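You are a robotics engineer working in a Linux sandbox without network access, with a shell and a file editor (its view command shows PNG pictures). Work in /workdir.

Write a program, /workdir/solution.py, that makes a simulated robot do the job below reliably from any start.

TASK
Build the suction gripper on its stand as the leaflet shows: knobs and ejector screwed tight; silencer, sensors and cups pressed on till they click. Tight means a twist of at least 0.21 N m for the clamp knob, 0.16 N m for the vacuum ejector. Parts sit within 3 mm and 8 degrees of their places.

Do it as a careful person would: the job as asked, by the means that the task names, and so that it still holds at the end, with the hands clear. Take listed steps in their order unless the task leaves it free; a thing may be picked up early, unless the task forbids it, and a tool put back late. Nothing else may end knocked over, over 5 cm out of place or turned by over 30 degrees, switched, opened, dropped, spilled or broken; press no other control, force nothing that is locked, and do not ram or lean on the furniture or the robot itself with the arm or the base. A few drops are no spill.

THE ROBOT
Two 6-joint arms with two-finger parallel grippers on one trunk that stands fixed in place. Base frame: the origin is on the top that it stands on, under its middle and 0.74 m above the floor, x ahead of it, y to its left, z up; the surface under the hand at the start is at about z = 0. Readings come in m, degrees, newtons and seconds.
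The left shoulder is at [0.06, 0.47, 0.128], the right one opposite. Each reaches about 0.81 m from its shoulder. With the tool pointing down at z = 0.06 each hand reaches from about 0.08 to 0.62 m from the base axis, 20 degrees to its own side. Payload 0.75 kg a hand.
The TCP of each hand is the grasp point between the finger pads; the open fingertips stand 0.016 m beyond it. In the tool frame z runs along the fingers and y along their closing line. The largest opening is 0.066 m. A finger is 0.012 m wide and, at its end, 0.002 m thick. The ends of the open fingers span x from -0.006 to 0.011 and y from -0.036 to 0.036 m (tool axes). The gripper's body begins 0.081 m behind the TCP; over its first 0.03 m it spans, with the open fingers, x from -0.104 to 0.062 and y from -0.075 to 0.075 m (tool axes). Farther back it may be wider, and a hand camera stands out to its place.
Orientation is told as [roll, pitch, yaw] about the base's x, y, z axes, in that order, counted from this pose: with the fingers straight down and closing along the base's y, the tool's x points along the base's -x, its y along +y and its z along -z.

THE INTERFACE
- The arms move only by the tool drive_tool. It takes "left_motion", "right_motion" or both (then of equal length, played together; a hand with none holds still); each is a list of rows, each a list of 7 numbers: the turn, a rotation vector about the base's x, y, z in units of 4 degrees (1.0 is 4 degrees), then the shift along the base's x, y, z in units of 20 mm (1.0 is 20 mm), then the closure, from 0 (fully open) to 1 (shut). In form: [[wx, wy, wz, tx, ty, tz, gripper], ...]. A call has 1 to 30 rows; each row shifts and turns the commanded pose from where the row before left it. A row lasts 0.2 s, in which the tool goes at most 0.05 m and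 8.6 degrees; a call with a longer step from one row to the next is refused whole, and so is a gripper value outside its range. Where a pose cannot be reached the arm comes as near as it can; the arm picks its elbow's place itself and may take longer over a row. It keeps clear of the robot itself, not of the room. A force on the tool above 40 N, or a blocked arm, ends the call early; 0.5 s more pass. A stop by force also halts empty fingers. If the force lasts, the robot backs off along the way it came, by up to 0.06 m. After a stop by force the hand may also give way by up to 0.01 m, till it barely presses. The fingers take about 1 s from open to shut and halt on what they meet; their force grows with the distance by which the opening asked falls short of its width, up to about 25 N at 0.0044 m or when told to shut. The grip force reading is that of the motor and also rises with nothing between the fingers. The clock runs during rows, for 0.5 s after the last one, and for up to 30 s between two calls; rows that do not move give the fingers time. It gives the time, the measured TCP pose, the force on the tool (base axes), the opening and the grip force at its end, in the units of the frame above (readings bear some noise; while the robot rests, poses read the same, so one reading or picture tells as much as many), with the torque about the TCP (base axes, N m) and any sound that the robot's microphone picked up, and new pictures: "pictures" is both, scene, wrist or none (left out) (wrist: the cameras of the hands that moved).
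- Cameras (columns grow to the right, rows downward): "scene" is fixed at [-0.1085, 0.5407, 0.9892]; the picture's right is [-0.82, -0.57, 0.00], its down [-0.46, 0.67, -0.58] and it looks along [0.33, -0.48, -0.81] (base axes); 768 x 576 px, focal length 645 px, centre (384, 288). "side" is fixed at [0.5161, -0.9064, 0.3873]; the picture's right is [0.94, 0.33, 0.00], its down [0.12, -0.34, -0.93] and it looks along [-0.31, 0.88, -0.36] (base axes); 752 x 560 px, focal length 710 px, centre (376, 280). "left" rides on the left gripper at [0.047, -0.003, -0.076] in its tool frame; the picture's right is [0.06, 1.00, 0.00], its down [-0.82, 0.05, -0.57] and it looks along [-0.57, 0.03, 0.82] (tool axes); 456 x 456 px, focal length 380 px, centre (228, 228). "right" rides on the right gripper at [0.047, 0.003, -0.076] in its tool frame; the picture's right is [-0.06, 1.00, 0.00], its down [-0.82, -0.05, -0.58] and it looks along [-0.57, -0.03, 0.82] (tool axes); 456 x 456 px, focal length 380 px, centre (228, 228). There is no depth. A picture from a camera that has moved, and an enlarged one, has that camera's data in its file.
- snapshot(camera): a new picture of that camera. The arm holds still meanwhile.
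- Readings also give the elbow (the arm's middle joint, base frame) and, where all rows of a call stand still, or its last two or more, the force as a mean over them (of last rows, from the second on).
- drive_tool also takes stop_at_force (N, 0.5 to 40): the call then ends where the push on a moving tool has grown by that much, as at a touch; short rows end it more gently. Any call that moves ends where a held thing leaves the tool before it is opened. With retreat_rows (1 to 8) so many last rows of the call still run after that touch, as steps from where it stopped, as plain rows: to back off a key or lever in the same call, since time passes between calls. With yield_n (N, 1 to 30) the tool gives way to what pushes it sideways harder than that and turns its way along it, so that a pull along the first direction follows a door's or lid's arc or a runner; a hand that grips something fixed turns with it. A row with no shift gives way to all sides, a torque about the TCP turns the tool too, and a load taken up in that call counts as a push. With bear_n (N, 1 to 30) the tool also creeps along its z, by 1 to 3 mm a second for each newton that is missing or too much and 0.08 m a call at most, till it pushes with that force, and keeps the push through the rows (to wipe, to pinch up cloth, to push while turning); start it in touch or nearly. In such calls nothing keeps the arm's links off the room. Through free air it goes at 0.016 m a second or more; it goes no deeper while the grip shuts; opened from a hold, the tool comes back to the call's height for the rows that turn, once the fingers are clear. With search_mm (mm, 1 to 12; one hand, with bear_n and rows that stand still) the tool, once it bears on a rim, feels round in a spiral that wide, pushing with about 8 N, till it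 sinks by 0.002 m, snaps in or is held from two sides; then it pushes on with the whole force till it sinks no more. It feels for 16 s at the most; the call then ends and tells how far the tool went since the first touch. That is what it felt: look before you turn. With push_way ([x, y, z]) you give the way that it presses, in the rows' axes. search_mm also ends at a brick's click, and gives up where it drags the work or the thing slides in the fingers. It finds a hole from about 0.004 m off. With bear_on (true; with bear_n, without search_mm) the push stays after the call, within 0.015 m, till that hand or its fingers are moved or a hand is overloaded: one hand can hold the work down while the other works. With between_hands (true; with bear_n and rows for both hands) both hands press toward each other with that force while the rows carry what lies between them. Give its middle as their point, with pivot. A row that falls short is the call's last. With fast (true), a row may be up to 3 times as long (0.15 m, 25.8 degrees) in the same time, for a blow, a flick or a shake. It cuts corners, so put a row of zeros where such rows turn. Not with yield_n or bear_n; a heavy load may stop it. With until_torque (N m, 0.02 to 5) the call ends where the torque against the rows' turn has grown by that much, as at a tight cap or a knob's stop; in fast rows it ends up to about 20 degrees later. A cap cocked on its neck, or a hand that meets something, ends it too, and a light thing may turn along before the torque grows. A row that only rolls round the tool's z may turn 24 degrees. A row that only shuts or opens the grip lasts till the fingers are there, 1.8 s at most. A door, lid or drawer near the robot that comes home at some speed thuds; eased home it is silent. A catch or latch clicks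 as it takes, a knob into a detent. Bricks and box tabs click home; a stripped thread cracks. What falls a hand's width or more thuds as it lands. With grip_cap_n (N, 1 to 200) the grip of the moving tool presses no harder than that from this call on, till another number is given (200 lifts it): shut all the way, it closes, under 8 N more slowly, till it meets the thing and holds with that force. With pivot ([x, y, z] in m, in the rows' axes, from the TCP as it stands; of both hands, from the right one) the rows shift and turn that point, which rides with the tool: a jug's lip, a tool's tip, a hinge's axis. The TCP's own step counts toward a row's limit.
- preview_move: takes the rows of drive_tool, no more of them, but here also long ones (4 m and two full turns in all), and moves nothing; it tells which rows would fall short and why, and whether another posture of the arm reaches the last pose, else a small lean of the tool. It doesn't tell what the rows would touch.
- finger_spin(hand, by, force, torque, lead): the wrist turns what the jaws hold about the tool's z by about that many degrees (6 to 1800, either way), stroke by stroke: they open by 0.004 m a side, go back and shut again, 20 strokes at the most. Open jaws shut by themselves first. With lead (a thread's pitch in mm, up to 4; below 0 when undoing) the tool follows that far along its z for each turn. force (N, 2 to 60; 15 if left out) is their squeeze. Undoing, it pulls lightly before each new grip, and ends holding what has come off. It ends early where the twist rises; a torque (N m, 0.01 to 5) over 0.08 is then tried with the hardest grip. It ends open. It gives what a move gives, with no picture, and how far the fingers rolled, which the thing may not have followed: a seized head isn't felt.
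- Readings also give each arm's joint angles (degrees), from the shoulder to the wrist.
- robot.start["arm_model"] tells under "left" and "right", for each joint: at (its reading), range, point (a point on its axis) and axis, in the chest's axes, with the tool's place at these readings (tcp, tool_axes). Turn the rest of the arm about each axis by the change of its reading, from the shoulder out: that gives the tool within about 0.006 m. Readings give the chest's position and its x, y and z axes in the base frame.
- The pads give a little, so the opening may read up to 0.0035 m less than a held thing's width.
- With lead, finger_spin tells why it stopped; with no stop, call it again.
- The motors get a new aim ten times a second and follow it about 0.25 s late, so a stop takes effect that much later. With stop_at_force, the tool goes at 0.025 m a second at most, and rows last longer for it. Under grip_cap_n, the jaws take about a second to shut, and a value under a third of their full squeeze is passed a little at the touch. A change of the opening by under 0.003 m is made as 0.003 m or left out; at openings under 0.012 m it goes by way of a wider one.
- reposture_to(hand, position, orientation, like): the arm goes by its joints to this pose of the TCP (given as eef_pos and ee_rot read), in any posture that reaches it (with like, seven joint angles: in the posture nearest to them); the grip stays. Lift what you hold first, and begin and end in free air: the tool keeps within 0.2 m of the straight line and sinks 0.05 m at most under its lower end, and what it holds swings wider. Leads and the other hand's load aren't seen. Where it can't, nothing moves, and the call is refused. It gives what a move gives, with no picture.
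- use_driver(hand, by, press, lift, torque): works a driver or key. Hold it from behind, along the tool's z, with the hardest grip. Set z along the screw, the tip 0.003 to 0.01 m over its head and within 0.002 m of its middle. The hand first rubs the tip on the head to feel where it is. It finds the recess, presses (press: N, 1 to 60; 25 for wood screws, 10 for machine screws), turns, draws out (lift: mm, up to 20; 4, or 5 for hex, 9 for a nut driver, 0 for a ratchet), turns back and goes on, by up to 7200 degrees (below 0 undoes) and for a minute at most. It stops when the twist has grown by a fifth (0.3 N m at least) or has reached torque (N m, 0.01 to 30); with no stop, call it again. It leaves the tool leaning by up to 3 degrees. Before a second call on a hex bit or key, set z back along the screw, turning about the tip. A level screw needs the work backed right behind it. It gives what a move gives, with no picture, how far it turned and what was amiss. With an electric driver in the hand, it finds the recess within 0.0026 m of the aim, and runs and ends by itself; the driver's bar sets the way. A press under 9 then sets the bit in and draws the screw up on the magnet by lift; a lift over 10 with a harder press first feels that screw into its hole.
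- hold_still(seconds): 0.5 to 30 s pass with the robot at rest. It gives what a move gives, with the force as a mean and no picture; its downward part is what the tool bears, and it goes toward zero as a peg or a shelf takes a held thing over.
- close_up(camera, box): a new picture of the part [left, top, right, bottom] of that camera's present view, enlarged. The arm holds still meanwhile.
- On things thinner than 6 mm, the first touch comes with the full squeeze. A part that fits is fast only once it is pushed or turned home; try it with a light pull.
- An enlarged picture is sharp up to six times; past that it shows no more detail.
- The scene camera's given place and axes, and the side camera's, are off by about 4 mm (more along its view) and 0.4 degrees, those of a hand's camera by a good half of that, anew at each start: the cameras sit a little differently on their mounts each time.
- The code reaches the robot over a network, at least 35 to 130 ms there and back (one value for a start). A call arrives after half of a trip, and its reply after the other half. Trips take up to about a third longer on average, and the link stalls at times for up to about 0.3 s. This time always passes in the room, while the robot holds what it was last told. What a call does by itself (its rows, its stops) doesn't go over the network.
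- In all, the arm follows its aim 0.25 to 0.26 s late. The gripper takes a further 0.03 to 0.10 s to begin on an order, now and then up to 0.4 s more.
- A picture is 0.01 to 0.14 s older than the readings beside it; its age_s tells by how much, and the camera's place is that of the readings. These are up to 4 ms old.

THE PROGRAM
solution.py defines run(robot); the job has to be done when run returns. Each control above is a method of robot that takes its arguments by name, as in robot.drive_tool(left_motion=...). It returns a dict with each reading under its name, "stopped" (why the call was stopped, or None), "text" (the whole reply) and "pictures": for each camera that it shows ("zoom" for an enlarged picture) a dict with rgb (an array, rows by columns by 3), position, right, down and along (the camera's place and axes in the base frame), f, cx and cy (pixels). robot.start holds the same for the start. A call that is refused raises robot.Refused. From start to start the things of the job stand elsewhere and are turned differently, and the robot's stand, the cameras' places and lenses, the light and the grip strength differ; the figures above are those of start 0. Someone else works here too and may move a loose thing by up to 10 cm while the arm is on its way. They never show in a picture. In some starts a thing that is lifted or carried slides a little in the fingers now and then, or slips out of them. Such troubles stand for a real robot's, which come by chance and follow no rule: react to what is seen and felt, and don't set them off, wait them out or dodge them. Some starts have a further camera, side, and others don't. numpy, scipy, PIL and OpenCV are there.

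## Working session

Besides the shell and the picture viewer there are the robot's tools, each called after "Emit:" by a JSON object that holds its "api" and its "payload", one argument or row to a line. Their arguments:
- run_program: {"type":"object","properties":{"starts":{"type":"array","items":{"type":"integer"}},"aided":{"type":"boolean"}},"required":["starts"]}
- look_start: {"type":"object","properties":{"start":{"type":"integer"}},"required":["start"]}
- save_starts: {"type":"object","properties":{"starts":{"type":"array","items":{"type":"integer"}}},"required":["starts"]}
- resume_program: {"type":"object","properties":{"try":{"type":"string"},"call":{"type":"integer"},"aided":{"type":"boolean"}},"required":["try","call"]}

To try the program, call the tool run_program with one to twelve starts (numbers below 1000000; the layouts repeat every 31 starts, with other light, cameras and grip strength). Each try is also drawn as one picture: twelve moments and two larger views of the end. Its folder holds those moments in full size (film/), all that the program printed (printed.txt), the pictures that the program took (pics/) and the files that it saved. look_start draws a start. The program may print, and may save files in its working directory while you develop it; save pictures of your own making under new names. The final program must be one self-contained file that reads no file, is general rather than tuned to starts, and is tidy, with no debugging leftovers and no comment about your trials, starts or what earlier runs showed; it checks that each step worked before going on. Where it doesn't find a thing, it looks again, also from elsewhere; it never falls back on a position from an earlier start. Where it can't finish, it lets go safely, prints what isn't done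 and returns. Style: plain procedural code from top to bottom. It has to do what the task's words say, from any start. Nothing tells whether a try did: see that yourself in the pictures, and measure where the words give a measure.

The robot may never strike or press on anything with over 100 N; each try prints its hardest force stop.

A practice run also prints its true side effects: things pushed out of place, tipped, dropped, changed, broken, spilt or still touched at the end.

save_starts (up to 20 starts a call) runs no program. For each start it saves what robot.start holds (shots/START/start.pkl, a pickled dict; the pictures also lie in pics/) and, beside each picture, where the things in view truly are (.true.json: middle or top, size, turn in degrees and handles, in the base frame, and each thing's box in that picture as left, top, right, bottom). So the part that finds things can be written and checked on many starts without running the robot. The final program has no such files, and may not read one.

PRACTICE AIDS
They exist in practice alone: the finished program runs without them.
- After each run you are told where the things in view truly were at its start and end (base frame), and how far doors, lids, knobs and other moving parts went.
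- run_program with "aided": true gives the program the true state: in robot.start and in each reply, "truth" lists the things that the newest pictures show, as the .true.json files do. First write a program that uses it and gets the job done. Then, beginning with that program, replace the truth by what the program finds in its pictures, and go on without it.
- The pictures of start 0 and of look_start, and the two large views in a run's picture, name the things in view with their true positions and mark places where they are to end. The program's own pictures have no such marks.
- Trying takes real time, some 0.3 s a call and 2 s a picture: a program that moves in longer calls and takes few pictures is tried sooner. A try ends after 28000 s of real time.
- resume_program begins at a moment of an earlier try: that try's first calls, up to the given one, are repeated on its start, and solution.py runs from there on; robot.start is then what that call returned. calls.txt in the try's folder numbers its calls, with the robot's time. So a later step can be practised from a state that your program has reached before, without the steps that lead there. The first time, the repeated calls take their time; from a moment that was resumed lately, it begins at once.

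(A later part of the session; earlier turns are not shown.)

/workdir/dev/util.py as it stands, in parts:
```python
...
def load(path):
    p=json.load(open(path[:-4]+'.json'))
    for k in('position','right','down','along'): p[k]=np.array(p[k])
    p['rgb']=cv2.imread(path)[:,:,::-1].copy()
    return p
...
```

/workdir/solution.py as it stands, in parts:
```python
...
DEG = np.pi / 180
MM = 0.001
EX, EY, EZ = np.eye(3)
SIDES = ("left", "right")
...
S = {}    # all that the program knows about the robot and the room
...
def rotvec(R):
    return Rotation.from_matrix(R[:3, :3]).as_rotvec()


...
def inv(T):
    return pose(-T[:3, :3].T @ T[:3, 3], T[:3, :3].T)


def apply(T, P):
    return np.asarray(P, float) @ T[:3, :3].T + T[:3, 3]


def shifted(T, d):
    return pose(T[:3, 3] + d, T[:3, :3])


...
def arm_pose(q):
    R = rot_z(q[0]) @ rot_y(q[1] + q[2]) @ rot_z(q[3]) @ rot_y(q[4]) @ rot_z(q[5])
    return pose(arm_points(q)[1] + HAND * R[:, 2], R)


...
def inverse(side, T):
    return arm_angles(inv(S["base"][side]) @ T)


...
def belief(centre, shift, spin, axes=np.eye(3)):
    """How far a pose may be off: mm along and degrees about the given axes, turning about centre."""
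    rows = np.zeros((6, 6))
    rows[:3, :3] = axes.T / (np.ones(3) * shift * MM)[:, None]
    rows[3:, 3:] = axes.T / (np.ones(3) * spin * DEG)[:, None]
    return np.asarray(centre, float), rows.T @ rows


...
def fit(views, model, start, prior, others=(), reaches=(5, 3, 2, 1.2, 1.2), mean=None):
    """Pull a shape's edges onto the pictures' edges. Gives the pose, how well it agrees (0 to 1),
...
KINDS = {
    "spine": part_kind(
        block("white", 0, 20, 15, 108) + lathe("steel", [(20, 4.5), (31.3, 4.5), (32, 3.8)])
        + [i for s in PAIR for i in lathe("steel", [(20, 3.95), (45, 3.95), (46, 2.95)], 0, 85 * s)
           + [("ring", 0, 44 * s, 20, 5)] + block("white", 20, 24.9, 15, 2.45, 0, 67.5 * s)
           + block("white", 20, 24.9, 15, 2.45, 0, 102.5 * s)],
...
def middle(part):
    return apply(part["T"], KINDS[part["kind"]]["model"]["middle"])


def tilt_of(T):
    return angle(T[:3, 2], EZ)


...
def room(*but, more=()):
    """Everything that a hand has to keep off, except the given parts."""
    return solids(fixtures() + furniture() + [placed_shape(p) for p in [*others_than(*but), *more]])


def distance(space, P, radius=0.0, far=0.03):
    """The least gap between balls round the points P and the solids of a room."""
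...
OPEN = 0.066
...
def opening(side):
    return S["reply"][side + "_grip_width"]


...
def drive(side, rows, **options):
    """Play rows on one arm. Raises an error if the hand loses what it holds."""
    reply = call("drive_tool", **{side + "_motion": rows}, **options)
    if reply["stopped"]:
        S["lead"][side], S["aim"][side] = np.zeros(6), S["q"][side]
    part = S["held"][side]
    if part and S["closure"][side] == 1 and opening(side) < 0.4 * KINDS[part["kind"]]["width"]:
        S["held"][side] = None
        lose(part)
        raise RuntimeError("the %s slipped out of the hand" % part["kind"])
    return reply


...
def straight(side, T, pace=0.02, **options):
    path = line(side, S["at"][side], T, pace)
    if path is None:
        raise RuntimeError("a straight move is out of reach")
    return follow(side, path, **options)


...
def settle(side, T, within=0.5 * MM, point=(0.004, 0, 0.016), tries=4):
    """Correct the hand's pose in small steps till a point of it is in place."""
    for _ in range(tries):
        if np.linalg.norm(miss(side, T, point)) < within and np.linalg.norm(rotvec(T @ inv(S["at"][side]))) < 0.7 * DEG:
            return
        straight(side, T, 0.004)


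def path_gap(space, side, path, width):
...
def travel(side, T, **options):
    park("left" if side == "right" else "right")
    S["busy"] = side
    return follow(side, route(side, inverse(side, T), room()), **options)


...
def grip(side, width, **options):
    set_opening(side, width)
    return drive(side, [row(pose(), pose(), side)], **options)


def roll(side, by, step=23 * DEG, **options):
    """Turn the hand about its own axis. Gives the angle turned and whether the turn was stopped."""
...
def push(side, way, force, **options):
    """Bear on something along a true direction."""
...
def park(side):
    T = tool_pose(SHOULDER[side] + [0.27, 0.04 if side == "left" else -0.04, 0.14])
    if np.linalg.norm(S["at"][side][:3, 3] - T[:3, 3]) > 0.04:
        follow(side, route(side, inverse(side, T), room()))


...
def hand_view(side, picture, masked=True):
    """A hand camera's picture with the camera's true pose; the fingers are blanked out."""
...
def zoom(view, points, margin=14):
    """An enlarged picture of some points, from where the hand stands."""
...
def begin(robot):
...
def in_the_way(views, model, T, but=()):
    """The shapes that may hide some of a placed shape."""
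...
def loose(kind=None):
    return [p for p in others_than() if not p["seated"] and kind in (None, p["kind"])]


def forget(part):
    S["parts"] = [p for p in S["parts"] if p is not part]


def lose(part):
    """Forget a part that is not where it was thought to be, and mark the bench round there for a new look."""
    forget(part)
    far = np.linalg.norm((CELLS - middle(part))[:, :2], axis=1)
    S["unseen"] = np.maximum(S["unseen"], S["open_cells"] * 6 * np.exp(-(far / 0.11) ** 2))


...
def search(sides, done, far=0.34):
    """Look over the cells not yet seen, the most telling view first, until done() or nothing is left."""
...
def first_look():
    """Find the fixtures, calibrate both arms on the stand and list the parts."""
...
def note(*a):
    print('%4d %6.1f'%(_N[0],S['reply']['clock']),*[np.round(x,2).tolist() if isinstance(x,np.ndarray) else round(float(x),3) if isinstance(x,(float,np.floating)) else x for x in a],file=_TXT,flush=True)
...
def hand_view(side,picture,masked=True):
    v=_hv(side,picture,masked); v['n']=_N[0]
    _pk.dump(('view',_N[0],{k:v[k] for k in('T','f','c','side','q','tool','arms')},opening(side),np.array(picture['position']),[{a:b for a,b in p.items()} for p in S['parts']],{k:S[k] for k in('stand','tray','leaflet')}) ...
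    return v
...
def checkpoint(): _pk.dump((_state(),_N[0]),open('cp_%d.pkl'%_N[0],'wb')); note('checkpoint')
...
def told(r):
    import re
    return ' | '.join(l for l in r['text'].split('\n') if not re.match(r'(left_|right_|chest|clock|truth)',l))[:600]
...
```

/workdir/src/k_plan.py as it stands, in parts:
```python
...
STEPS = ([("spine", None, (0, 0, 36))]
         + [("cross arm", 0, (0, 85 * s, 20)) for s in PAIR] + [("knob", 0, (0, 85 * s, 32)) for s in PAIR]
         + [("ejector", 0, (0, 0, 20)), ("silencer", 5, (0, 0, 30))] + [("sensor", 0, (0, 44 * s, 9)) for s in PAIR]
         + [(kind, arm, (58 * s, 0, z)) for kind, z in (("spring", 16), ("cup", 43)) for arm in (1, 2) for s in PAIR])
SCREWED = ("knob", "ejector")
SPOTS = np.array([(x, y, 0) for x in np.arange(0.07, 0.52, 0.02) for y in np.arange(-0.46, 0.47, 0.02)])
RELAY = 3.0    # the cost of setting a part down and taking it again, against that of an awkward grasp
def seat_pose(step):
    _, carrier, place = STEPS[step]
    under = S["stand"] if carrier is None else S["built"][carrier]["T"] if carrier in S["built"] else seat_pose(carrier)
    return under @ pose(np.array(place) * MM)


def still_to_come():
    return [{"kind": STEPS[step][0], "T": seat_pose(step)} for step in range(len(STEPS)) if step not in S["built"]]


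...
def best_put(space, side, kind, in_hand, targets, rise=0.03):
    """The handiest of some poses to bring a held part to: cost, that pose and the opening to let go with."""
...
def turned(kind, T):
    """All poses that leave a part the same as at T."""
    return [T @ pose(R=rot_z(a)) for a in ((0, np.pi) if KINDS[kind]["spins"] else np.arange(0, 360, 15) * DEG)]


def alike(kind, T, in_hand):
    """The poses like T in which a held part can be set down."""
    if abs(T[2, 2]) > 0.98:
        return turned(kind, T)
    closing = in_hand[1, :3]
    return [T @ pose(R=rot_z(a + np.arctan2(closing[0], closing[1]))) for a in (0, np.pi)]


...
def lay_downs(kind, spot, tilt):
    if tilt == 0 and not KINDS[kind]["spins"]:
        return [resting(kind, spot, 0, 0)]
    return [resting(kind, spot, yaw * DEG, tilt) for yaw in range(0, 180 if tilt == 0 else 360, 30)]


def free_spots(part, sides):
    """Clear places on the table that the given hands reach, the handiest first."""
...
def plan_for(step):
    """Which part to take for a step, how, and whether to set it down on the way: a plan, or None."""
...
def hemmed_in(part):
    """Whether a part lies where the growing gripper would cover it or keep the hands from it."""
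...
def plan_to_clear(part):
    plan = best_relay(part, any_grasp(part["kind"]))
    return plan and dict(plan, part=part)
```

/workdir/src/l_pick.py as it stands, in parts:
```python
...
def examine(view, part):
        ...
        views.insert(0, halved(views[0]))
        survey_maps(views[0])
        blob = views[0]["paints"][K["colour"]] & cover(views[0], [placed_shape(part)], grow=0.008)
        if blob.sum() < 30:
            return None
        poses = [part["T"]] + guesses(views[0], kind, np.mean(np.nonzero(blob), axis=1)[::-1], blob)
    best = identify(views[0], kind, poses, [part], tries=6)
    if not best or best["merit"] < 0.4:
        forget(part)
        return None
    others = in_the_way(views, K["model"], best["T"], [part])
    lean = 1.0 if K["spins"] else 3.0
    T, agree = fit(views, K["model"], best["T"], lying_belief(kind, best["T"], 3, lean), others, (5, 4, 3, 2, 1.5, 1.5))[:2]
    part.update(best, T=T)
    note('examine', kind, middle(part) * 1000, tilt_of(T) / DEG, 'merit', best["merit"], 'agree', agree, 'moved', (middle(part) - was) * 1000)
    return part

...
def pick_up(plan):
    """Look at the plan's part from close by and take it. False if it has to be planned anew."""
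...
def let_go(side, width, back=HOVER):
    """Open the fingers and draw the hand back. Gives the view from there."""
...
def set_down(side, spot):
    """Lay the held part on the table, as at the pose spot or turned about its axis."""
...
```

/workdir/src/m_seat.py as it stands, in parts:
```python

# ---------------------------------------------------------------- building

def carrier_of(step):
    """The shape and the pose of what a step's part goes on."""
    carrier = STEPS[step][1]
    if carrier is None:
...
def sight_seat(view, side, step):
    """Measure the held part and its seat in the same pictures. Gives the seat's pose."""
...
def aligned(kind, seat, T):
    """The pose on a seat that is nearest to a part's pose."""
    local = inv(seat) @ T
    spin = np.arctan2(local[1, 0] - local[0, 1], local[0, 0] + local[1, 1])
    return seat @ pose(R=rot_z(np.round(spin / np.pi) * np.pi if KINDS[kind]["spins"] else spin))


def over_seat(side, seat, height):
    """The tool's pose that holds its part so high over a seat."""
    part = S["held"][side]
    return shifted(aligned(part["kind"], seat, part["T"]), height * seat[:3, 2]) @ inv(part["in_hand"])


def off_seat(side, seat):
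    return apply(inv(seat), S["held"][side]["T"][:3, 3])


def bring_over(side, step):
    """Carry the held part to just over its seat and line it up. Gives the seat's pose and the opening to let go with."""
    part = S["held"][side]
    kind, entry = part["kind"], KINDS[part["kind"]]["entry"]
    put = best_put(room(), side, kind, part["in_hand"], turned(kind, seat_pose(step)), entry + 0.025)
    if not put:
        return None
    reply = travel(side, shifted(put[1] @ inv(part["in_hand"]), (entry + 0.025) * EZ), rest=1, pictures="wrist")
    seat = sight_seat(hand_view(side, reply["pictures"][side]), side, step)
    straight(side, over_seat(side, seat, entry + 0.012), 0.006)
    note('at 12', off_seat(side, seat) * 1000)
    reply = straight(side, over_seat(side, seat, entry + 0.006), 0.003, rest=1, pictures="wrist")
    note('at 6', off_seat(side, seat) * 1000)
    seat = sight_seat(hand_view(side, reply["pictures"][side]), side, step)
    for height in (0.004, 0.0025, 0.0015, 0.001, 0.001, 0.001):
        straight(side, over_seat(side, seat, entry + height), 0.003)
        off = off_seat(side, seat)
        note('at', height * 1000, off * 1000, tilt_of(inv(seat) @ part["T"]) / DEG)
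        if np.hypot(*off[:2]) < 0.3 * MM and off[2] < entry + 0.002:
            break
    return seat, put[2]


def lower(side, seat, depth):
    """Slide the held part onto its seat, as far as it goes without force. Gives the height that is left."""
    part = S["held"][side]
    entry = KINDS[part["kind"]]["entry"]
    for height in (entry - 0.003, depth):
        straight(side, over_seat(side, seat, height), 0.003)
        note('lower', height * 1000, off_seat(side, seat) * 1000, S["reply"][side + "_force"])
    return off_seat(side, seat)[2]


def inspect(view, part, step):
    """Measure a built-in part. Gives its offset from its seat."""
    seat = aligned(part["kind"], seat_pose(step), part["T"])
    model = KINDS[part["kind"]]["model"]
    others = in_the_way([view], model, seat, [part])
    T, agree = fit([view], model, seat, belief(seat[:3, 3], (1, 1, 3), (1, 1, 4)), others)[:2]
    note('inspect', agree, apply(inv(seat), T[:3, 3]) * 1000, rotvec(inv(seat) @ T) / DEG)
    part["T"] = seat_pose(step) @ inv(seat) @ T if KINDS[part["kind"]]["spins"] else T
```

```bash
cd /workdir; cat dev/build.sh dev/hook.py dev/exp5.py dev/exp7.py dev/plan1.py dev/fake.py dev/show.py dev/runlog.py; ls runs
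```

```text
#!/bin/bash
cd /workdir; cat src/[a-y]_*.py dev/hook.py "$@" > solution.py; python3 -m py_compile solution.py && date

# ---- development hooks (not part of the final program)
import pickle as _pk, os as _os, traceback as _tb
_LOG=open('log.pkl','wb'); _TXT=open('notes.txt','w'); _N=[0]; _call=call
def note(*a):
    print('%4d %6.1f'%(_N[0],S['reply']['clock']),*[np.round(x,2).tolist() if isinstance(x,np.ndarray) else round(float(x),3) if isinstance(x,(float,np.floating)) else x for x in a],file=_TXT,flush=True)
def _state(): return dict({k:v for k,v in S.items() if k not in('robot','reply','views')},last={k:v for k,v in S['reply'].items() if k!='pictures'})
def call(name,**k):
    r=_call(name,**k); _N[0]+=1
    if 'truth' in r and r['truth']: S['truth']=r['truth']
    _pk.dump(('call',_N[0],name,k,{a:b for a,b in r.items() if a!='pictures'},{s:S['at'][s] for s in SIDES},{s:S['lead'][s].copy() for s in SIDES}),_LOG); _LOG.flush()
    if r.get('stopped'): note('STOPPED',name,r['stopped'])
    for key in r:
        if 'sound' in key or 'heard' in key: note('SOUND',name,key,r[key])
    return r
_hv=hand_view
def hand_view(side,picture,masked=True):
    v=_hv(side,picture,masked); v['n']=_N[0]
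    _pk.dump(('view',_N[0],{k:v[k] for k in('T','f','c','side','q','tool','arms')},opening(side),np.array(picture['position']),[{a:b for a,b in p.items()} for p in S['parts']],{k:S[k] for k in('stand','tray','leaflet')}),_LOG); _LOG.flush()
    return v
_follow=follow
def follow(side,path,rest=0,**o):
    r=_follow(side,path,rest,**o)
    _pk.dump(('follow',_N[0],side,np.array(path),S['q'][side]+S['offsets'][side],bool(S['held'][side])),_LOG)
    return r
def checkpoint(): _pk.dump((_state(),_N[0]),open('cp_%d.pkl'%_N[0],'wb')); note('checkpoint')
def restore(robot,path):
    st,n=_pk.load(open(path,'rb')); S.update(st); S['robot']=robot; S['reply']=robot.start if 'left_eef_pos' in robot.start else st['last']; _N[0]=n; S.setdefault('aim',dict(S['q']))
def told(r):
    import re
    return ' | '.join(l for l in r['text'].split('\n') if not re.match(r'(left_|right_|chest|clock|truth)',l))[:600]
def fetch(step):
    for _ in range(8):
        plan=plan_for(step)
        note('plan',step,STEPS[step][0],plan and (plan['side'],np.round(plan['hold'][0]/DEG),plan['hold'][2],round(plan['cost'],2),'spot' in plan and plan['spot'][:3,3].round(3).tolist()))
        if not pick_up(plan): continue
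        if 'spot' in plan: set_down(plan['side'],plan['spot'])
        else: return plan['side']
def run(robot):
  try:
    begin(robot)
    first_look()
    for p in S['parts']: note(p['kind'],middle(p)*1000,tilt_of(p['T'])/DEG,p['merit'])
    checkpoint()
    for step in range(4):
        side=fetch(step); part=S['held'][side]
        checkpoint()
        seat,width=bring_over(side,step)
        checkpoint()
        lower(side,seat,-0.002 if step!=1 and step!=2 else 0.001)
        if step==3: S['seat']=seat; checkpoint(); break
        view=let_go(side,width)
        part['seated']=True; S['built'][step]=part
        inspect(view,part,step)
        checkpoint()
  except Exception: note(_tb.format_exc())
def run(robot):
  try:
    restore(robot,'/workdir/runs/008_start4/cp_128.pkl'); side='left'; seat=seat_pose(3); part=S['held'][side]
    r=push(side,-EZ,6,search_mm=3)
    note('search',off_seat(side,seat)*1000,r['left_force'])
    start=off_seat(side,seat)[2]; turned=0; width=0.039
    tq=lambda:np.array(S['reply']['left_wrist_torque'])@arm_pose(S['q'][side])[:3,2]
    def regrip():
        grip(side,width)
        back=np.floor((S['q'][side][5]+162*DEG)/(60*DEG))*60*DEG
        roll(side,-back)
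        goal=over_seat(side,seat,max(start-turned/2/np.pi*MM,0))
        note('back',off_seat(side,seat)*1000,S['q'][side]/DEG,tq())
        settle(side,goal,0.8*MM,tries=3)
        grip(side,0)
        note('shut',off_seat(side,seat)*1000,opening(side),S['reply']['left_force'],tq())
    for k in range(12):
        by,stopped=roll(side,162*DEG-S['q'][side][5],until_torque=0.12)
        turned+=by
        note('roll',by/DEG,turned/DEG,off_seat(side,seat)*1000,opening(side),S['reply']['left_force'],tq(),S['q'][side]/DEG)
        if stopped: break
        regrip()
    checkpoint()
    regrip()
    for k in range(22):
        by,stopped=roll(side,4*DEG)
        note('small',by/DEG,opening(side),tq(),told(S['reply'])[50:])
  except Exception: note(_tb.format_exc())
from det1 import *
import sys,re
STANDS=pickle.load(open('tmp/stands.pkl','rb')) if os.path.exists('tmp/stands.pkl') else {}
def setup(k):
    start=pickle.load(open('shots/%d/start.pkl'%k,'rb'))
    class R: pass
    r=R(); r.start=start; r.snapshot=lambda camera:dict(pictures=start['pictures'],stopped=None)
    S.clear(); begin(r); S['built']={}
    if k not in STANDS:
        find_fixtures(); STANDS[k]=(S['x'].copy(),S['leaflet']); pickle.dump(STANDS,open('tmp/stands.pkl','wb'))
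    S['x'],S['leaflet']=STANDS[k]; S.update(calibrated(S['x']))
    S['at']={s:tool_pose(SHOULDER[s]+[0.27,0,0.14]) for s in SIDES}
    for t in truth_of(k):
        kind=NAMES[t['name']]; tilt=t['tilt']*DEG if t['tilt']>10 else 0
        yaw=(t['yaw']+(180 if t['tilt']>10 else 0)+(0 if kind!='spring' else 90))*DEG
        S['parts'].append(dict(kind=kind,T=resting(kind,np.array(t['centre']),yaw,tilt),merit=1,seated=False))
    rng=np.random.default_rng(k)
    while True:
        p=np.r_[rng.uniform(.08,.5),rng.uniform(-.48,.1),0]; T=resting('silencer',p,rng.uniform(0,6.3),np.pi/2)
        if distance(room(),apply(T,KINDS['silencer']['skin'])+[0,0,.006])>.005 and distance(solids([placed_shape(q) for q in S['parts']]),apply(T,KINDS['silencer']['skin']))>.015: break
    S['parts'].append(dict(kind='silencer',T=T,merit=1,seated=False))
def show(p): return '%s%+d/%d%s(%.1f)'%(p['side'][0],round(p['hold'][0]/DEG),p['hold'][2]*1000,'>%d,%d,t%d'%(*(p['spot'][:2,3]*100),tilt_of(p['spot'])/DEG) if 'spot' in p else '',p['cost'])
if __name__=='__main__':
  for k in map(int,sys.argv[1:]):
    setup(k); t0=time.time(); out=[]; n=0
    for q in loose():
        if hemmed_in(q):
            p=plan_to_clear(q); out.append('clear-%s:%s'%(q['kind'][:3],show(p) if p else 'FAIL%s'%(((middle(q)-S['stand'][:3,3])*1000).astype(int).tolist(),int(tilt_of(q['T'])/DEG)).__repr__())); n+=1
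            if p: q['T']=p['spot']
    for step in range(len(STEPS)):
        out.append(STEPS[step][0][:3]+':')
        for _ in range(4):
            p=plan_for(step)
            if not p: out.append('FAIL%s'%[((middle(q)*1000).astype(int).tolist(),int(tilt_of(q['T'])/DEG)) for q in loose(STEPS[step][0])]); S['built'][step]=dict(kind=STEPS[step][0],T=seat_pose(step),seated=True); S['parts'].append(S['built'][step]); break
            out.append(show(p)); n+=1
            if 'spot' in p: p['part']['T']=p['spot']
            else: p['part'].update(T=seat_pose(step),seated=True); S['built'][step]=p['part']; break
    print(k,(S['stand'][:2,3]*1000).astype(int),'%d moves %.0fs'%(n,time.time()-t0),' '.join(out),flush=True)
# crude kinematic stand-in for the robot: catches programming errors before a real try
import sys,os,pickle,json,glob,numpy as np
st=int(sys.argv[1]); start=pickle.load(open(f'/workdir/shots/{st}/start.pkl','rb'))
start['truth']=[t for f in glob.glob(f'/workdir/shots/{st}/pics/*.true.json') for t in json.load(open(f))['things']]
os.chdir('/workdir/tmp'); G={}; exec(open('/workdir/solution.py').read(),G)
class R:
    Refused=KeyError
    def __init__(s): s.start=start; s.T={k:G['read_pose'](start,k) for k in G['SIDES']}; s.M={k:G['inv'](s.T[k])@G['camera_pose'](start['pictures'][k]) for k in s.T}; s.t=0; s.w=dict(left=.066,right=.066)
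    def pic(s,c):
        p=dict(start['pictures'][c])
        if c in s.T: T=s.T[c]@s.M[c]; p.update(position=T[:3,3],right=T[:3,0],down=T[:3,1],along=T[:3,2])
        return p
    def rep(s,pics):
        r=dict(start); r['pictures']=pics; r['clock']=s.t
        for k,T in s.T.items(): r[k+'_eef_pos']=list(T[:3,3]); r[k+'_ee_rot']=list(G['Rotation'].from_matrix(T[:3,:3]@G['DOWN']).as_euler('xyz',degrees=True)); r[k+'_grip_width']=s.w[k]
        return r
    def drive_tool(s,pictures=None,**k):
        pics={}
        for side in s.T:
            for w in k.get(side+'_motion',[]):
                assert np.linalg.norm(w[:3])*4<8.6 and np.linalg.norm(w[3:6])*.02<.05 and len(k[side+'_motion'])<=30
                s.T[side]=G['pose'](s.T[side][:3,3]+np.array(w[3:6])*.02,G['turn'](np.array(w[:3])*4*np.pi/180)@s.T[side][:3,:3]); s.t+=.2; s.w[side]=.066*(1-w[6])
                if pictures: pics[side]=s.pic(side)
        s.t+=.6; return s.rep(pics)
    def snapshot(s,camera): return dict(pictures={camera:s.pic(camera)},stopped=None)
    def close_up(s,camera,box): return dict(pictures={'zoom':s.pic(camera)},stopped=None)
G['run'](R()); print(open('notes.txt').read()[-1500:])
from runlog import *
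import sys
def overlay(run,n,scale=2):
    out=[]; V=run_views(run)
    for i,v in enumerate(V):
        if v['n'] in n:
            w=full(v); parts=v['parts']
            items=[(STAND,v['fx']['stand'],(0,255,255))]+[(KINDS[p['kind']]['model'],p['T'],(255,0,255)) for p in parts]
            im=draw(w,items,scale); cv2.putText(im,'%d'%v['n'],(4,20),0,.7,(0,255,0),2); out.append(im)
    return out
if __name__=='__main__':
    ims=overlay(sys.argv[1],list(map(int,sys.argv[3:])),float(sys.argv[2])); c=int(1900//ims[0].shape[1])
    c=min(c,len(ims)); ims+=[0*ims[0]]*(-len(ims)%c); cv2.imwrite('tmp/a.png',np.vstack([np.hstack(ims[i:i+c]) for i in range(0,len(ims),c)]))
from util import *
for _f in sorted(glob.glob('/workdir/src/[a-y]_*.py')): exec(open(_f).read())
def entries(run):
    out=[]
    with open(run+'/log.pkl','rb') as f:
        while True:
            try: out.append(pickle.load(f))
            except Exception: break
    return out
def pic_index(run):
    out=[]
    for j in sorted(glob.glob(run+'/pics/*.json')):
        if j.endswith('.true.json'): continue
        p=json.load(open(j)); out.append((j[:-5]+'.png',np.array(p['position']),p['f'],p['cx'],p['cy']))
    return out
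def run_views(run,cp=None):
    """views of a run, lazily loaded; with cp: camera poses from that checkpoint's calibration"""
    idx=pic_index(run); out=[]; used=set()
    st=pickle.load(open(cp,'rb'))[0] if cp else None
    for e in entries(run):
        if e[0]!='view': continue
        _,n,v,op,pos,parts,fx=e
        c=[i for i in idx if abs(i[2]-v['f'])<.01 and abs(i[3]-.5-v['c'][0])<.01 and abs(i[4]-.5-v['c'][1])<.01 and np.linalg.norm(i[1]-pos)<2e-4 and i[0] not in used]
        if not c: continue
        used.add(c[0][0]); v=dict(v,n=n,file=c[0][0],opening=op,parts=parts,fx=fx)
        if st: v['tool']=forward(v['side'],v['q']+st['offsets'][v['side']]); v['T']=v['tool']@st['mount'][v['side']]
        out.append(v)
    return out
def full(v):
    rgb=cv2.imread(v['file'])[:,:,::-1].copy(); tone,grain=tone_of(rgb)
    w=dict(v,rgb=rgb,tone=tone,grain=grain,free=np.ones(tone.shape[:2],np.uint8))
    for s in PAIR:
        corners=project(w,apply(v['tool'],finger_corners(v['opening'],s)))[0]
        hull=cv2.convexHull(np.clip(corners,-20000,20000).round().astype(np.int32))
        cv2.fillConvexPoly(w['free'],hull,0); cv2.polylines(w['free'],[hull],True,0,3+int(v['f']/130))
    return w
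def draw(view,items,scale=2,others=()):
    im=cv2.resize(view['rgb'][:,:,::-1],None,fx=scale,fy=scale,interpolation=cv2.INTER_CUBIC)
    for m,T,col in items:
        P,_=seen_edges(view,m,T,others,gap=4)
        if len(P):
            for u in (project(view,apply(T,P))[0]+.5)*scale-.5: cv2.circle(im,(int(round(u[0])),int(round(u[1]))),1 if scale>.9 else 0,col,-1)
    return im
003_start1
004_start1
004_start2
004_start3
004_start4
004_start5
004_start6
005_start0
005_start1
005_start8
006_start1
006_start7
007_start0
007_start15
007_start2
007_start24
007_start27
007_start3
008_start0
008_start11
008_start4
009_start0
009_start4
010_start4
011_start4
```

View /workdir/start0/pics/000_scene.png

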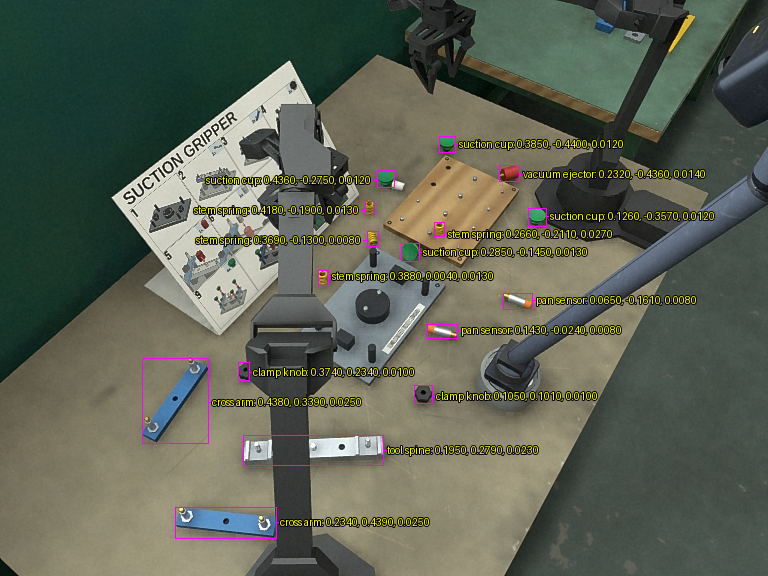

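```bash
cd /workdir; cat runs/011_start4/notes.txt | cut -c1-220 | head -70; cat runs/011_start4/printed.txt | head; ls runs/011_start4; python3 - <<'E'
import pickle
f=open('runs/011_start4/log.pkl','rb')
ks=set()
while True:
    try:e=pickle.load(f)
    except Exception: break
    if e[0]=='call':
        ks|=set(e[4].keys()); last=e
print(ks); print(last[4]['text'])
E
```

```text
 129  252.6 STOPPED drive_tool stopped in row 2 (left hand): it sank and bears again, or is held from two sides; the commanded pose is now the measured one
 129  252.6 search [0.77, -0.36, 6.56] [-0.8, 1.2, 2.6]
 130  254.8 roll 163.378 163.378 [-1.27, 0.13, 6.12] 0.029 [0.4, -1.3, -4.7] -0.053 [-48.58, 1.9, 113.05, -9.91, 65.45, 161.62]
 132  259.3 back [-1.11, 2.42, 4.75] [-48.35, 2.59, 112.49, -10.3, 66.64, -136.56] 0.01
 136  262.7 shut [-0.81, 1.07, 4.41] 0.029 [-3.8, 3.8, 0.0] -0.007
 137  266.1 roll 298.423 461.8 [0.48, 0.37, 3.34] 0.029 [1.9, -2.0, 1.8] 0.003 [-49.44, 2.83, 112.46, -8.02, 65.92, 160.91]
 139  270.6 back [-0.35, -0.95, 0.57] [-49.06, 4.0, 111.57, -9.53, 66.92, -137.16] 0.022
 143  274.6 shut [0.28, 1.02, 4.95] 0.029 [-2.0, 1.9, 0.2] 0.024
 144  279.8 roll 296.786 758.586 [1.28, 0.5, 4.02] 0.029 [2.2, -1.1, 2.8] -0.048 [-49.42, 2.79, 112.36, -7.84, 65.98, 159.74]
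 146  284.2 back [2.0, -0.87, 3.33] [-48.97, 3.57, 111.51, -9.14, 66.75, -138.46] 0.012
 150  287.7 shut [0.1, 0.16, 4.03] 0.029 [-1.7, 3.1, 0.3] 0.04
 151  291.1 roll 298.758 1057.344 [1.7, -0.25, 3.18] 0.028 [0.7, 0.4, -0.3] -0.046 [-49.13, 3.0, 112.27, -8.39, 65.85, 160.46]
 153  295.6 back [1.25, -2.93, 0.88] [-48.98, 3.91, 111.59, -9.66, 66.24, -137.25] 0.043
 157  299.4 shut [0.75, 0.63, 3.58] 0.028 [-4.3, 5.6, 0.9] -0.001
 158  302.8 roll 297.998 1355.342 [1.6, 0.03, 2.64] 0.028 [0.9, 1.5, 4.3] 0.003 [-49.32, 3.02, 112.36, -8.04, 65.78, 160.55]
 160  307.2 back [1.34, -2.01, 1.67] [-49.11, 3.47, 111.98, -9.26, 65.9, -137.74] 0.014
 164  311.0 shut [0.6, 0.63, 1.9] 0.028 [-2.9, 4.9, 0.3] -0.035
 165  314.4 roll 297.992 1653.334 [1.09, 0.46, 0.79] 0.028 [1.0, 2.0, 4.9] -0.113 [-48.98, 2.85, 112.96, -8.66, 65.02, 160.62]
 167  319.0 back [1.25, -2.41, -1.27] [-48.7, 3.66, 112.36, -10.07, 65.19, -137.13] -0.012
 171  322.8 shut [-0.23, 0.51, 1.05] 0.028 [-1.9, 2.7, -0.1] 0.01
 172  327.1 roll 298.951 1952.285 [0.9, 0.16, 0.34] 0.028 [3.4, -1.6, 1.9] -0.053 [-49.24, 2.97, 112.91, -8.3, 65.05, 161.12]
 174  331.5 back [0.03, -0.93, -1.92] [-48.87, 3.79, 112.34, -9.79, 65.67, -137.18] -0.047
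 178  335.1 shut [0.81, -1.06, 1.73] 0.028 [-1.4, 3.4, 0.2] 0.037
 179  339.0 STOPPED drive_tool stopped in row 12 (left hand): the torque grew by the amount asked; the commanded pose is now the measured one
 179  339.0 roll 226.811 2179.096 [1.7, 0.3, 2.12] 0.028 [-1.6, 1.7, 1.0] 0.309 [-48.9, 3.24, 112.19, -8.45, 66.44, 89.35]
 179  339.0 checkpoint
 181  342.8 back [0.99, 4.08, 3.03] [-48.53, 3.76, 111.41, -9.13, 68.0, -151.7] -0.028
 185  346.4 shut [-0.28, 0.26, -0.17] 0.028 [4.2, -4.3, -0.1] -0.025
 186  347.2 small 1.413 0.028 -0.394 20.0, -20.0]
 187  348.0 small 4.118 0.028 -0.361 10.0, -30.0]
 188  348.8 small 3.318 0.028 -0.491 10.0, -30.0]
 189  349.6 small 3.561 0.028 -0.485 10.0, -40.0]
 190  350.4 small 4.026 0.028 -0.573 00.0, -40.0]
 191  351.2 small 4.121 0.028 -0.574 00.0, -40.0]
 192  352.0 small 3.608 0.028 -0.539 90.0, -50.0]
 193  352.8 small 4.619 0.029 -0.511 90.0, -50.0]
 194  353.6 small 5.458 0.028 -0.282 90.0, -60.0]
 195  354.4 small 3.869 0.028 -0.329 80.0, -60.0]
 196  355.2 small 3.537 0.028 -0.403 80.0, -60.0]
 197  356.0 small 4.176 0.028 -0.426 70.0, -70.0]
 198  356.9 small 3.686 0.027 -0.475 70.0, -70.0]
 199  357.6 small 2.698 0.027 -0.674 70.0, -80.0]
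 200  358.6 small 5.643 0.027 -0.481 60.0, -80.0]
 201  359.4 small 3.29 0.028 -0.621 60.0, -90.0]
 202  360.2 small 6.263 0.027 -0.304 50.0, -90.0]
 203  361.0 small 2.855 0.027 -0.373 50.0, -90.0]
 204  361.8 small 4.94 0.026 -0.337 50.0, -100.0]
 205  362.7 small 1.204 0.026 -0.704 40.0, -100.0]
 206  363.5 small 3.099 0.026 -0.859 40.0, -110.0]
 207  364.3 small 9.287 0.024 -0.151 30.0, -110.0]
calls.txt
cp_179.pkl
film
film.png
log.pkl
notes.txt
printed.txt
solution.py
{'left_eef_pos', 'the left tool went since the first touch', 'right_wrist_torque', 'stopped', "left joints allow a turn about the tool's z of", 'clock', 'right_elbow', 'text', 'right_joint angles', 'right_grip_width', 'left_grasp_force', 'left_grip_width', 'left_joint angles', 'left_mean force', 'right_force', 'left_elbow', 'truth', 'right_mean force', 'left_ee_rot', 'left_wrist_torque', 'chest position', 'stopped in row 12 (left hand)', 'right_ee_rot', 'right_eef_pos', 'right_grasp_force', 'stopped in row 2 (left hand)', 'left_force', 'chest axes'}
clock: 364.3
left_eef_pos: [0.2539, 0.1903, 0.0973]
left_ee_rot: [-4.2, 10.2, 18.8]
left_force: [-4.9, 1.8, 2.3]
left_wrist_torque: [-0.17, -0.01, 0.18]
left_grip_width: 0.0244
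left_grasp_force: 32.2
left_joint angles: [48.8, 1.8, 0.0, 114.5, 12.3, 64.2, 62.6]
left_elbow: [0.1049, 0.418, 0.426]
right_eef_pos: [0.3248, -0.5069, 0.2668]
right_ee_rot: [0.7, 0.8, -1.0]
right_force: [0.5, -0.4, -0.2]
right_wrist_torque: [0.02, 0.03, 0.01]
right_grip_width: 0.066
right_grasp_force: 0.0
right_joint angles: [-8.4, -16.4, 0.0, 99.9, 0.6, 97.4, -7.3]
right_elbow: [0.0329, -0.4662, 0.4331]
left joints allow a turn about the tool's z of: [230.0, -110.0]
chest position: [-0.0001, 0.0001, 0.1279]
chest axes: [[1.0, 0.0, 0.0], [0.0, 1.0, 0.0], [0.0, 0.0, 1.0]]
```

```bash
cd /workdir; python3 - <<'E'
import re
s=open('src/m_seat.py').read()
i=s.index('def bring_over'); s=s[:i]+'''def bring_over(side, step):
    """Carry the held part to just over its seat and line it up. Gives the seat's pose and the opening to let go with."""
    part = S["held"][side]
    kind, entry = part["kind"], KINDS[part["kind"]]["entry"]
    put = best_put(room(), side, kind, part["in_hand"], turned(kind, seat_pose(step)), entry + 0.025)
    if not put:
        raise RuntimeError("the %s does not lie right in the hand" % kind)
    reply = travel(side, shifted(put[1] @ inv(part["in_hand"]), (entry + 0.025) * EZ), rest=1, pictures="wrist")
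    seat = sight_seat(hand_view(side, reply["pictures"][side]), side, step)
    straight(side, over_seat(side, seat, entry + 0.012), 0.006)
    reply = straight(side, over_seat(side, seat, entry + 0.006), 0.003, rest=1, pictures="wrist")
    seat = sight_seat(hand_view(side, reply["pictures"][side]), side, step)
    for height in (0.0035, 0.002, 0.0015, 0.001, 0.001):
        straight(side, over_seat(side, seat, entry + height), 0.003)
        off = off_seat(side, seat)
        note('at', height * 1000, off * 1000, tilt_of(inv(seat) @ part["T"]) / DEG)
        if np.hypot(*off[:2]) < 0.5 * MM and off[2] < entry + 0.003:
            break
    return seat, put[2]


def bear_down(side, step, seat, force, **options):
    """Push the held part down on its seat. Gives how far it then is off its place, and whether it clicked."""
    reply = push(side, -seat[:3, 2], force, pictures="wrist", **options)
    note('pushed', force, off_seat(side, seat) * 1000, reply[side + "_force"], told(reply))
    seat = sight_seat(hand_view(side, reply["pictures"][side]), side, step)
    note('seen', off_seat(side, seat) * 1000, tilt_of(inv(seat) @ S["held"][side]["T"]) / DEG)
    return off_seat(side, seat), heard(reply, "click")


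def heard(reply, sound):
    return any(sound in line for line in reply["text"].lower().split("\\n") if "sound" in line or "hear" in line)


def screw(side, seat, height):
    """Turn the held part down its thread, stroke by stroke, until it is tight."""
    width = KINDS[S["held"][side]["kind"]]["width"] + 0.014
    for _ in range(18):
        by, stopped = roll(side, 162 * DEG - S["q"][side][5], until_torque=0.12)
        height = max(height - PITCH * by / (2 * np.pi), 0)
        note('roll', by / DEG, height * 1000, off_seat(side, seat) * 1000, opening(side) * 1000, twist(side))
        grip(side, width)
        roll(side, -60 * DEG * ((S["q"][side][5] + 162 * DEG) // (60 * DEG)))
        note('back', off_seat(side, seat) * 1000)
        settle(side, over_seat(side, seat, height), 0.8 * MM, tries=3)
        grip(side, 0)
        if stopped:
            by, stopped = roll(side, 36 * DEG, 1.5 * DEG, until_torque=0.3)
            note('tighten', by / DEG, stopped, opening(side) * 1000, twist(side))
            if stopped:
                return True
    return False


def twist(side):
    return np.array(S["reply"][side + "_wrist_torque"]) @ arm_pose(S["q"][side])[:3, 2]


def inspect(view, part, step):
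    """Measure a built-in part. Gives its offset from its seat."""
    seat = aligned(part["kind"], seat_pose(step), part["T"])
    K = KINDS[part["kind"]]
    views = [view] if K["spins"] else [view, zoom(view, apply(seat, K["skin"]), 25)]
    others = in_the_way(views, K["model"], seat, [part])
    fits = [fit(views, K["model"], shifted(seat, rise * EZ), belief(seat[:3, 3], (1, 1, 6), (2, 2, 4)), others, mean=seat)
            for rise in np.arange(0, K["entry"], 0.004)[:4]]
    T, agree = max(fits, key=lambda f: f[1])[:2]
    note('inspect', agree, apply(inv(seat), T[:3, 3]) * 1000, rotvec(inv(seat) @ T) / DEG)
    part["T"] = seat_pose(step) @ inv(seat) @ T if K["spins"] else T


def put_on(side, step):
    part = S["held"][side]
    kind, entry = part["kind"], KINDS[part["kind"]]["entry"]
    for _ in range(3):
        seat, width = bring_over(side, step)
        off, clicked = bear_down(side, step, seat, 6, search_mm=3)
        if off[2] < entry - 0.002 and np.hypot(*off[:2]) < 0.003:
            break
        straight(side, over_seat(side, seat, entry + 0.015), 0.006)
    else:
        raise RuntimeError("the %s does not go on its seat" % kind)
    checkpoint()
    if kind in SCREWED:
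        screw(side, seat, off[2])
    if kind in PRESSED:
        for force in (12, 20, 30):
            if not clicked:
                off, clicked = bear_down(side, step, seat, force, rows=8)
    view = let_go(side, width)
    part["seated"], S["built"][step] = True, part
    inspect(view, part, step)
'''
s=s.replace('''# ---------------------------------------------------------------- building
''','''# ---------------------------------------------------------------- building

PITCH = 1.05 * MM

''')
open('src/m_seat.py','w').write(s)
s=open('src/k_plan.py').read()
s=s.replace('SCREWED = ("knob", "ejector")\n','SCREWED, PRESSED = ("knob", "ejector"), ("silencer", "sensor", "cup")\n')
open('src/k_plan.py','w').write(s)
s=open('src/l_pick.py').read()
s=s.replace('forget(part)','lose(part)')
open('src/l_pick.py','w').write(s)
E
cat > src/n_main.py <<'E'


# ---------------------------------------------------------------- the job

def hunt(kind):
    """Look round until a loose part of a kind is known: first where it was lost, then everywhere, ever closer."""
    for far in (0.3, 0.3, 0.24):
        search(SIDES, lambda: loose(kind), far)
        if loose(kind):
            return
        S["unseen"] = S["open_cells"].copy()
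    raise RuntimeError("no %s is to be found" % kind)


def carry_out(plan):
    """Take a plan's part, and set it down if the plan says so. True if it is now in the hand."""
    note('plan', plan["part"]["kind"], plan['side'], round(plan['hold'][0] / DEG), plan['hold'][2], round(plan['cost'], 2), 'spot' in plan and plan['spot'][:3, 3].round(3).tolist())
    if not pick_up(plan):
        return False
    if "spot" in plan:
        set_down(plan["side"], plan["spot"])
    return "spot" not in plan


def clear_site():
    """Move away the parts that lie where the gripper is to be built."""
    for _ in range(12):
        plans = (plan_to_clear(part) for part in loose() if hemmed_in(part))
        plan = next((plan for plan in plans if plan), None)
        if not plan:
            return
        carry_out(plan)


def fetch(step):
    """Get a step's part into a hand that can build it in. Gives that hand."""
    kind = STEPS[step][0]
    for _ in range(8):
        if not loose(kind):
            hunt(kind)
        plan = plan_for(step)
        if not plan:
            raise RuntimeError("no hand can take the %s" % kind)
        if carry_out(plan):
            return plan["side"]
    raise RuntimeError("the %s could not be picked up" % kind)


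def put_aside(side):
    """Lay a held part on a free place of the table."""
    part = S["held"][side]
    kind, space = part["kind"], room(more=still_to_come())
    for spot in free_spots(part, [side])[:60:3]:
        for T in [T for tilt in KINDS[kind]["rests"] for T in lay_downs(kind, spot, tilt)]:
            if distance(space, apply(T, KINDS[kind]["skin"])) > 0.01 and best_put(
                    room(), side, kind, part["in_hand"], alike(kind, T, part["in_hand"])):
                return set_down(side, T)
    raise RuntimeError("there is no place to set the %s down" % kind)


def recover():
    """After a mishap: lay down what a hand holds, or draw the empty hand back."""
    side = S["busy"]
    if S["held"][side]:
        straight(side, shifted(S["at"][side], 0.035 * EZ), 0.01)
        put_aside(side)
    elif path_gap(room(), side, [inverse(side, S["at"][side])], OPEN) < 0.01:
        let_go(side, max(opening(side), 0.02))


def build(step):
    for _ in range(3):
        try:
            if step == 0:
                clear_site()
            put_on(fetch(step), step)
            return
        except RuntimeError as trouble:
            note('TROUBLE', trouble)
            recover()
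    raise RuntimeError("the %s could not be built in" % STEPS[step][0])
E
cat > dev/full.py <<'E'
def run(robot):
  try:
    begin(robot)
    first_look()
    for p in S['parts']: note(p['kind'],middle(p)*1000,tilt_of(p['T'])/DEG,p['merit'])
    for step in range(len(STEPS)):
        checkpoint(); note('=== STEP',step,STEPS[step][0],'cpu',time.process_time())
        build(step)
    for side in SIDES: park(side)
  except Exception: note(_tb.format_exc()); checkpoint()
E
bash dev/build.sh dev/full.py; python3 - <<'E'
import ast,builtins
src=open('/workdir/solution.py').read(); t=ast.parse(src)
names=set(dir(builtins))
for n in ast.walk(t):
    if isinstance(n,(ast.FunctionDef,)): names.add(n.name)
    if isinstance(n,ast.arg): names.add(n.arg)
    if isinstance(n,ast.Name) and isinstance(n.ctx,ast.Store): names.add(n.id)
    if isinstance(n,ast.alias): names.add((n.asname or n.name).split('.')[0])
    if isinstance(n,ast.ExceptHandler) and n.name: names.add(n.name)
print({n.id for n in ast.walk(t) if isinstance(n,ast.Name) and n.id not in names})
E
```

```text
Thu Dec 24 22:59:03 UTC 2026
set()
```

```bash
cd /workdir; cat > dev/names.py <<'E'
import ast,builtins
src=open('/workdir/solution.py').read(); t=ast.parse(src)
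names=set(dir(builtins))
for n in ast.walk(t):
    if isinstance(n,(ast.FunctionDef,)): names.add(n.name)
    if isinstance(n,ast.arg): names.add(n.arg)
    if isinstance(n,ast.Name) and isinstance(n.ctx,ast.Store): names.add(n.id)
    if isinstance(n,ast.alias): names.add((n.asname or n.name).split('.')[0])
    if isinstance(n,ast.ExceptHandler) and n.name: names.add(n.name)
u={n.id for n in ast.walk(t) if isinstance(n,ast.Name) and n.id not in names}
if u: print('UNDEFINED',u)
E
echo 'python3 dev/names.py' >> dev/build.sh
```

```text
(no output)
```

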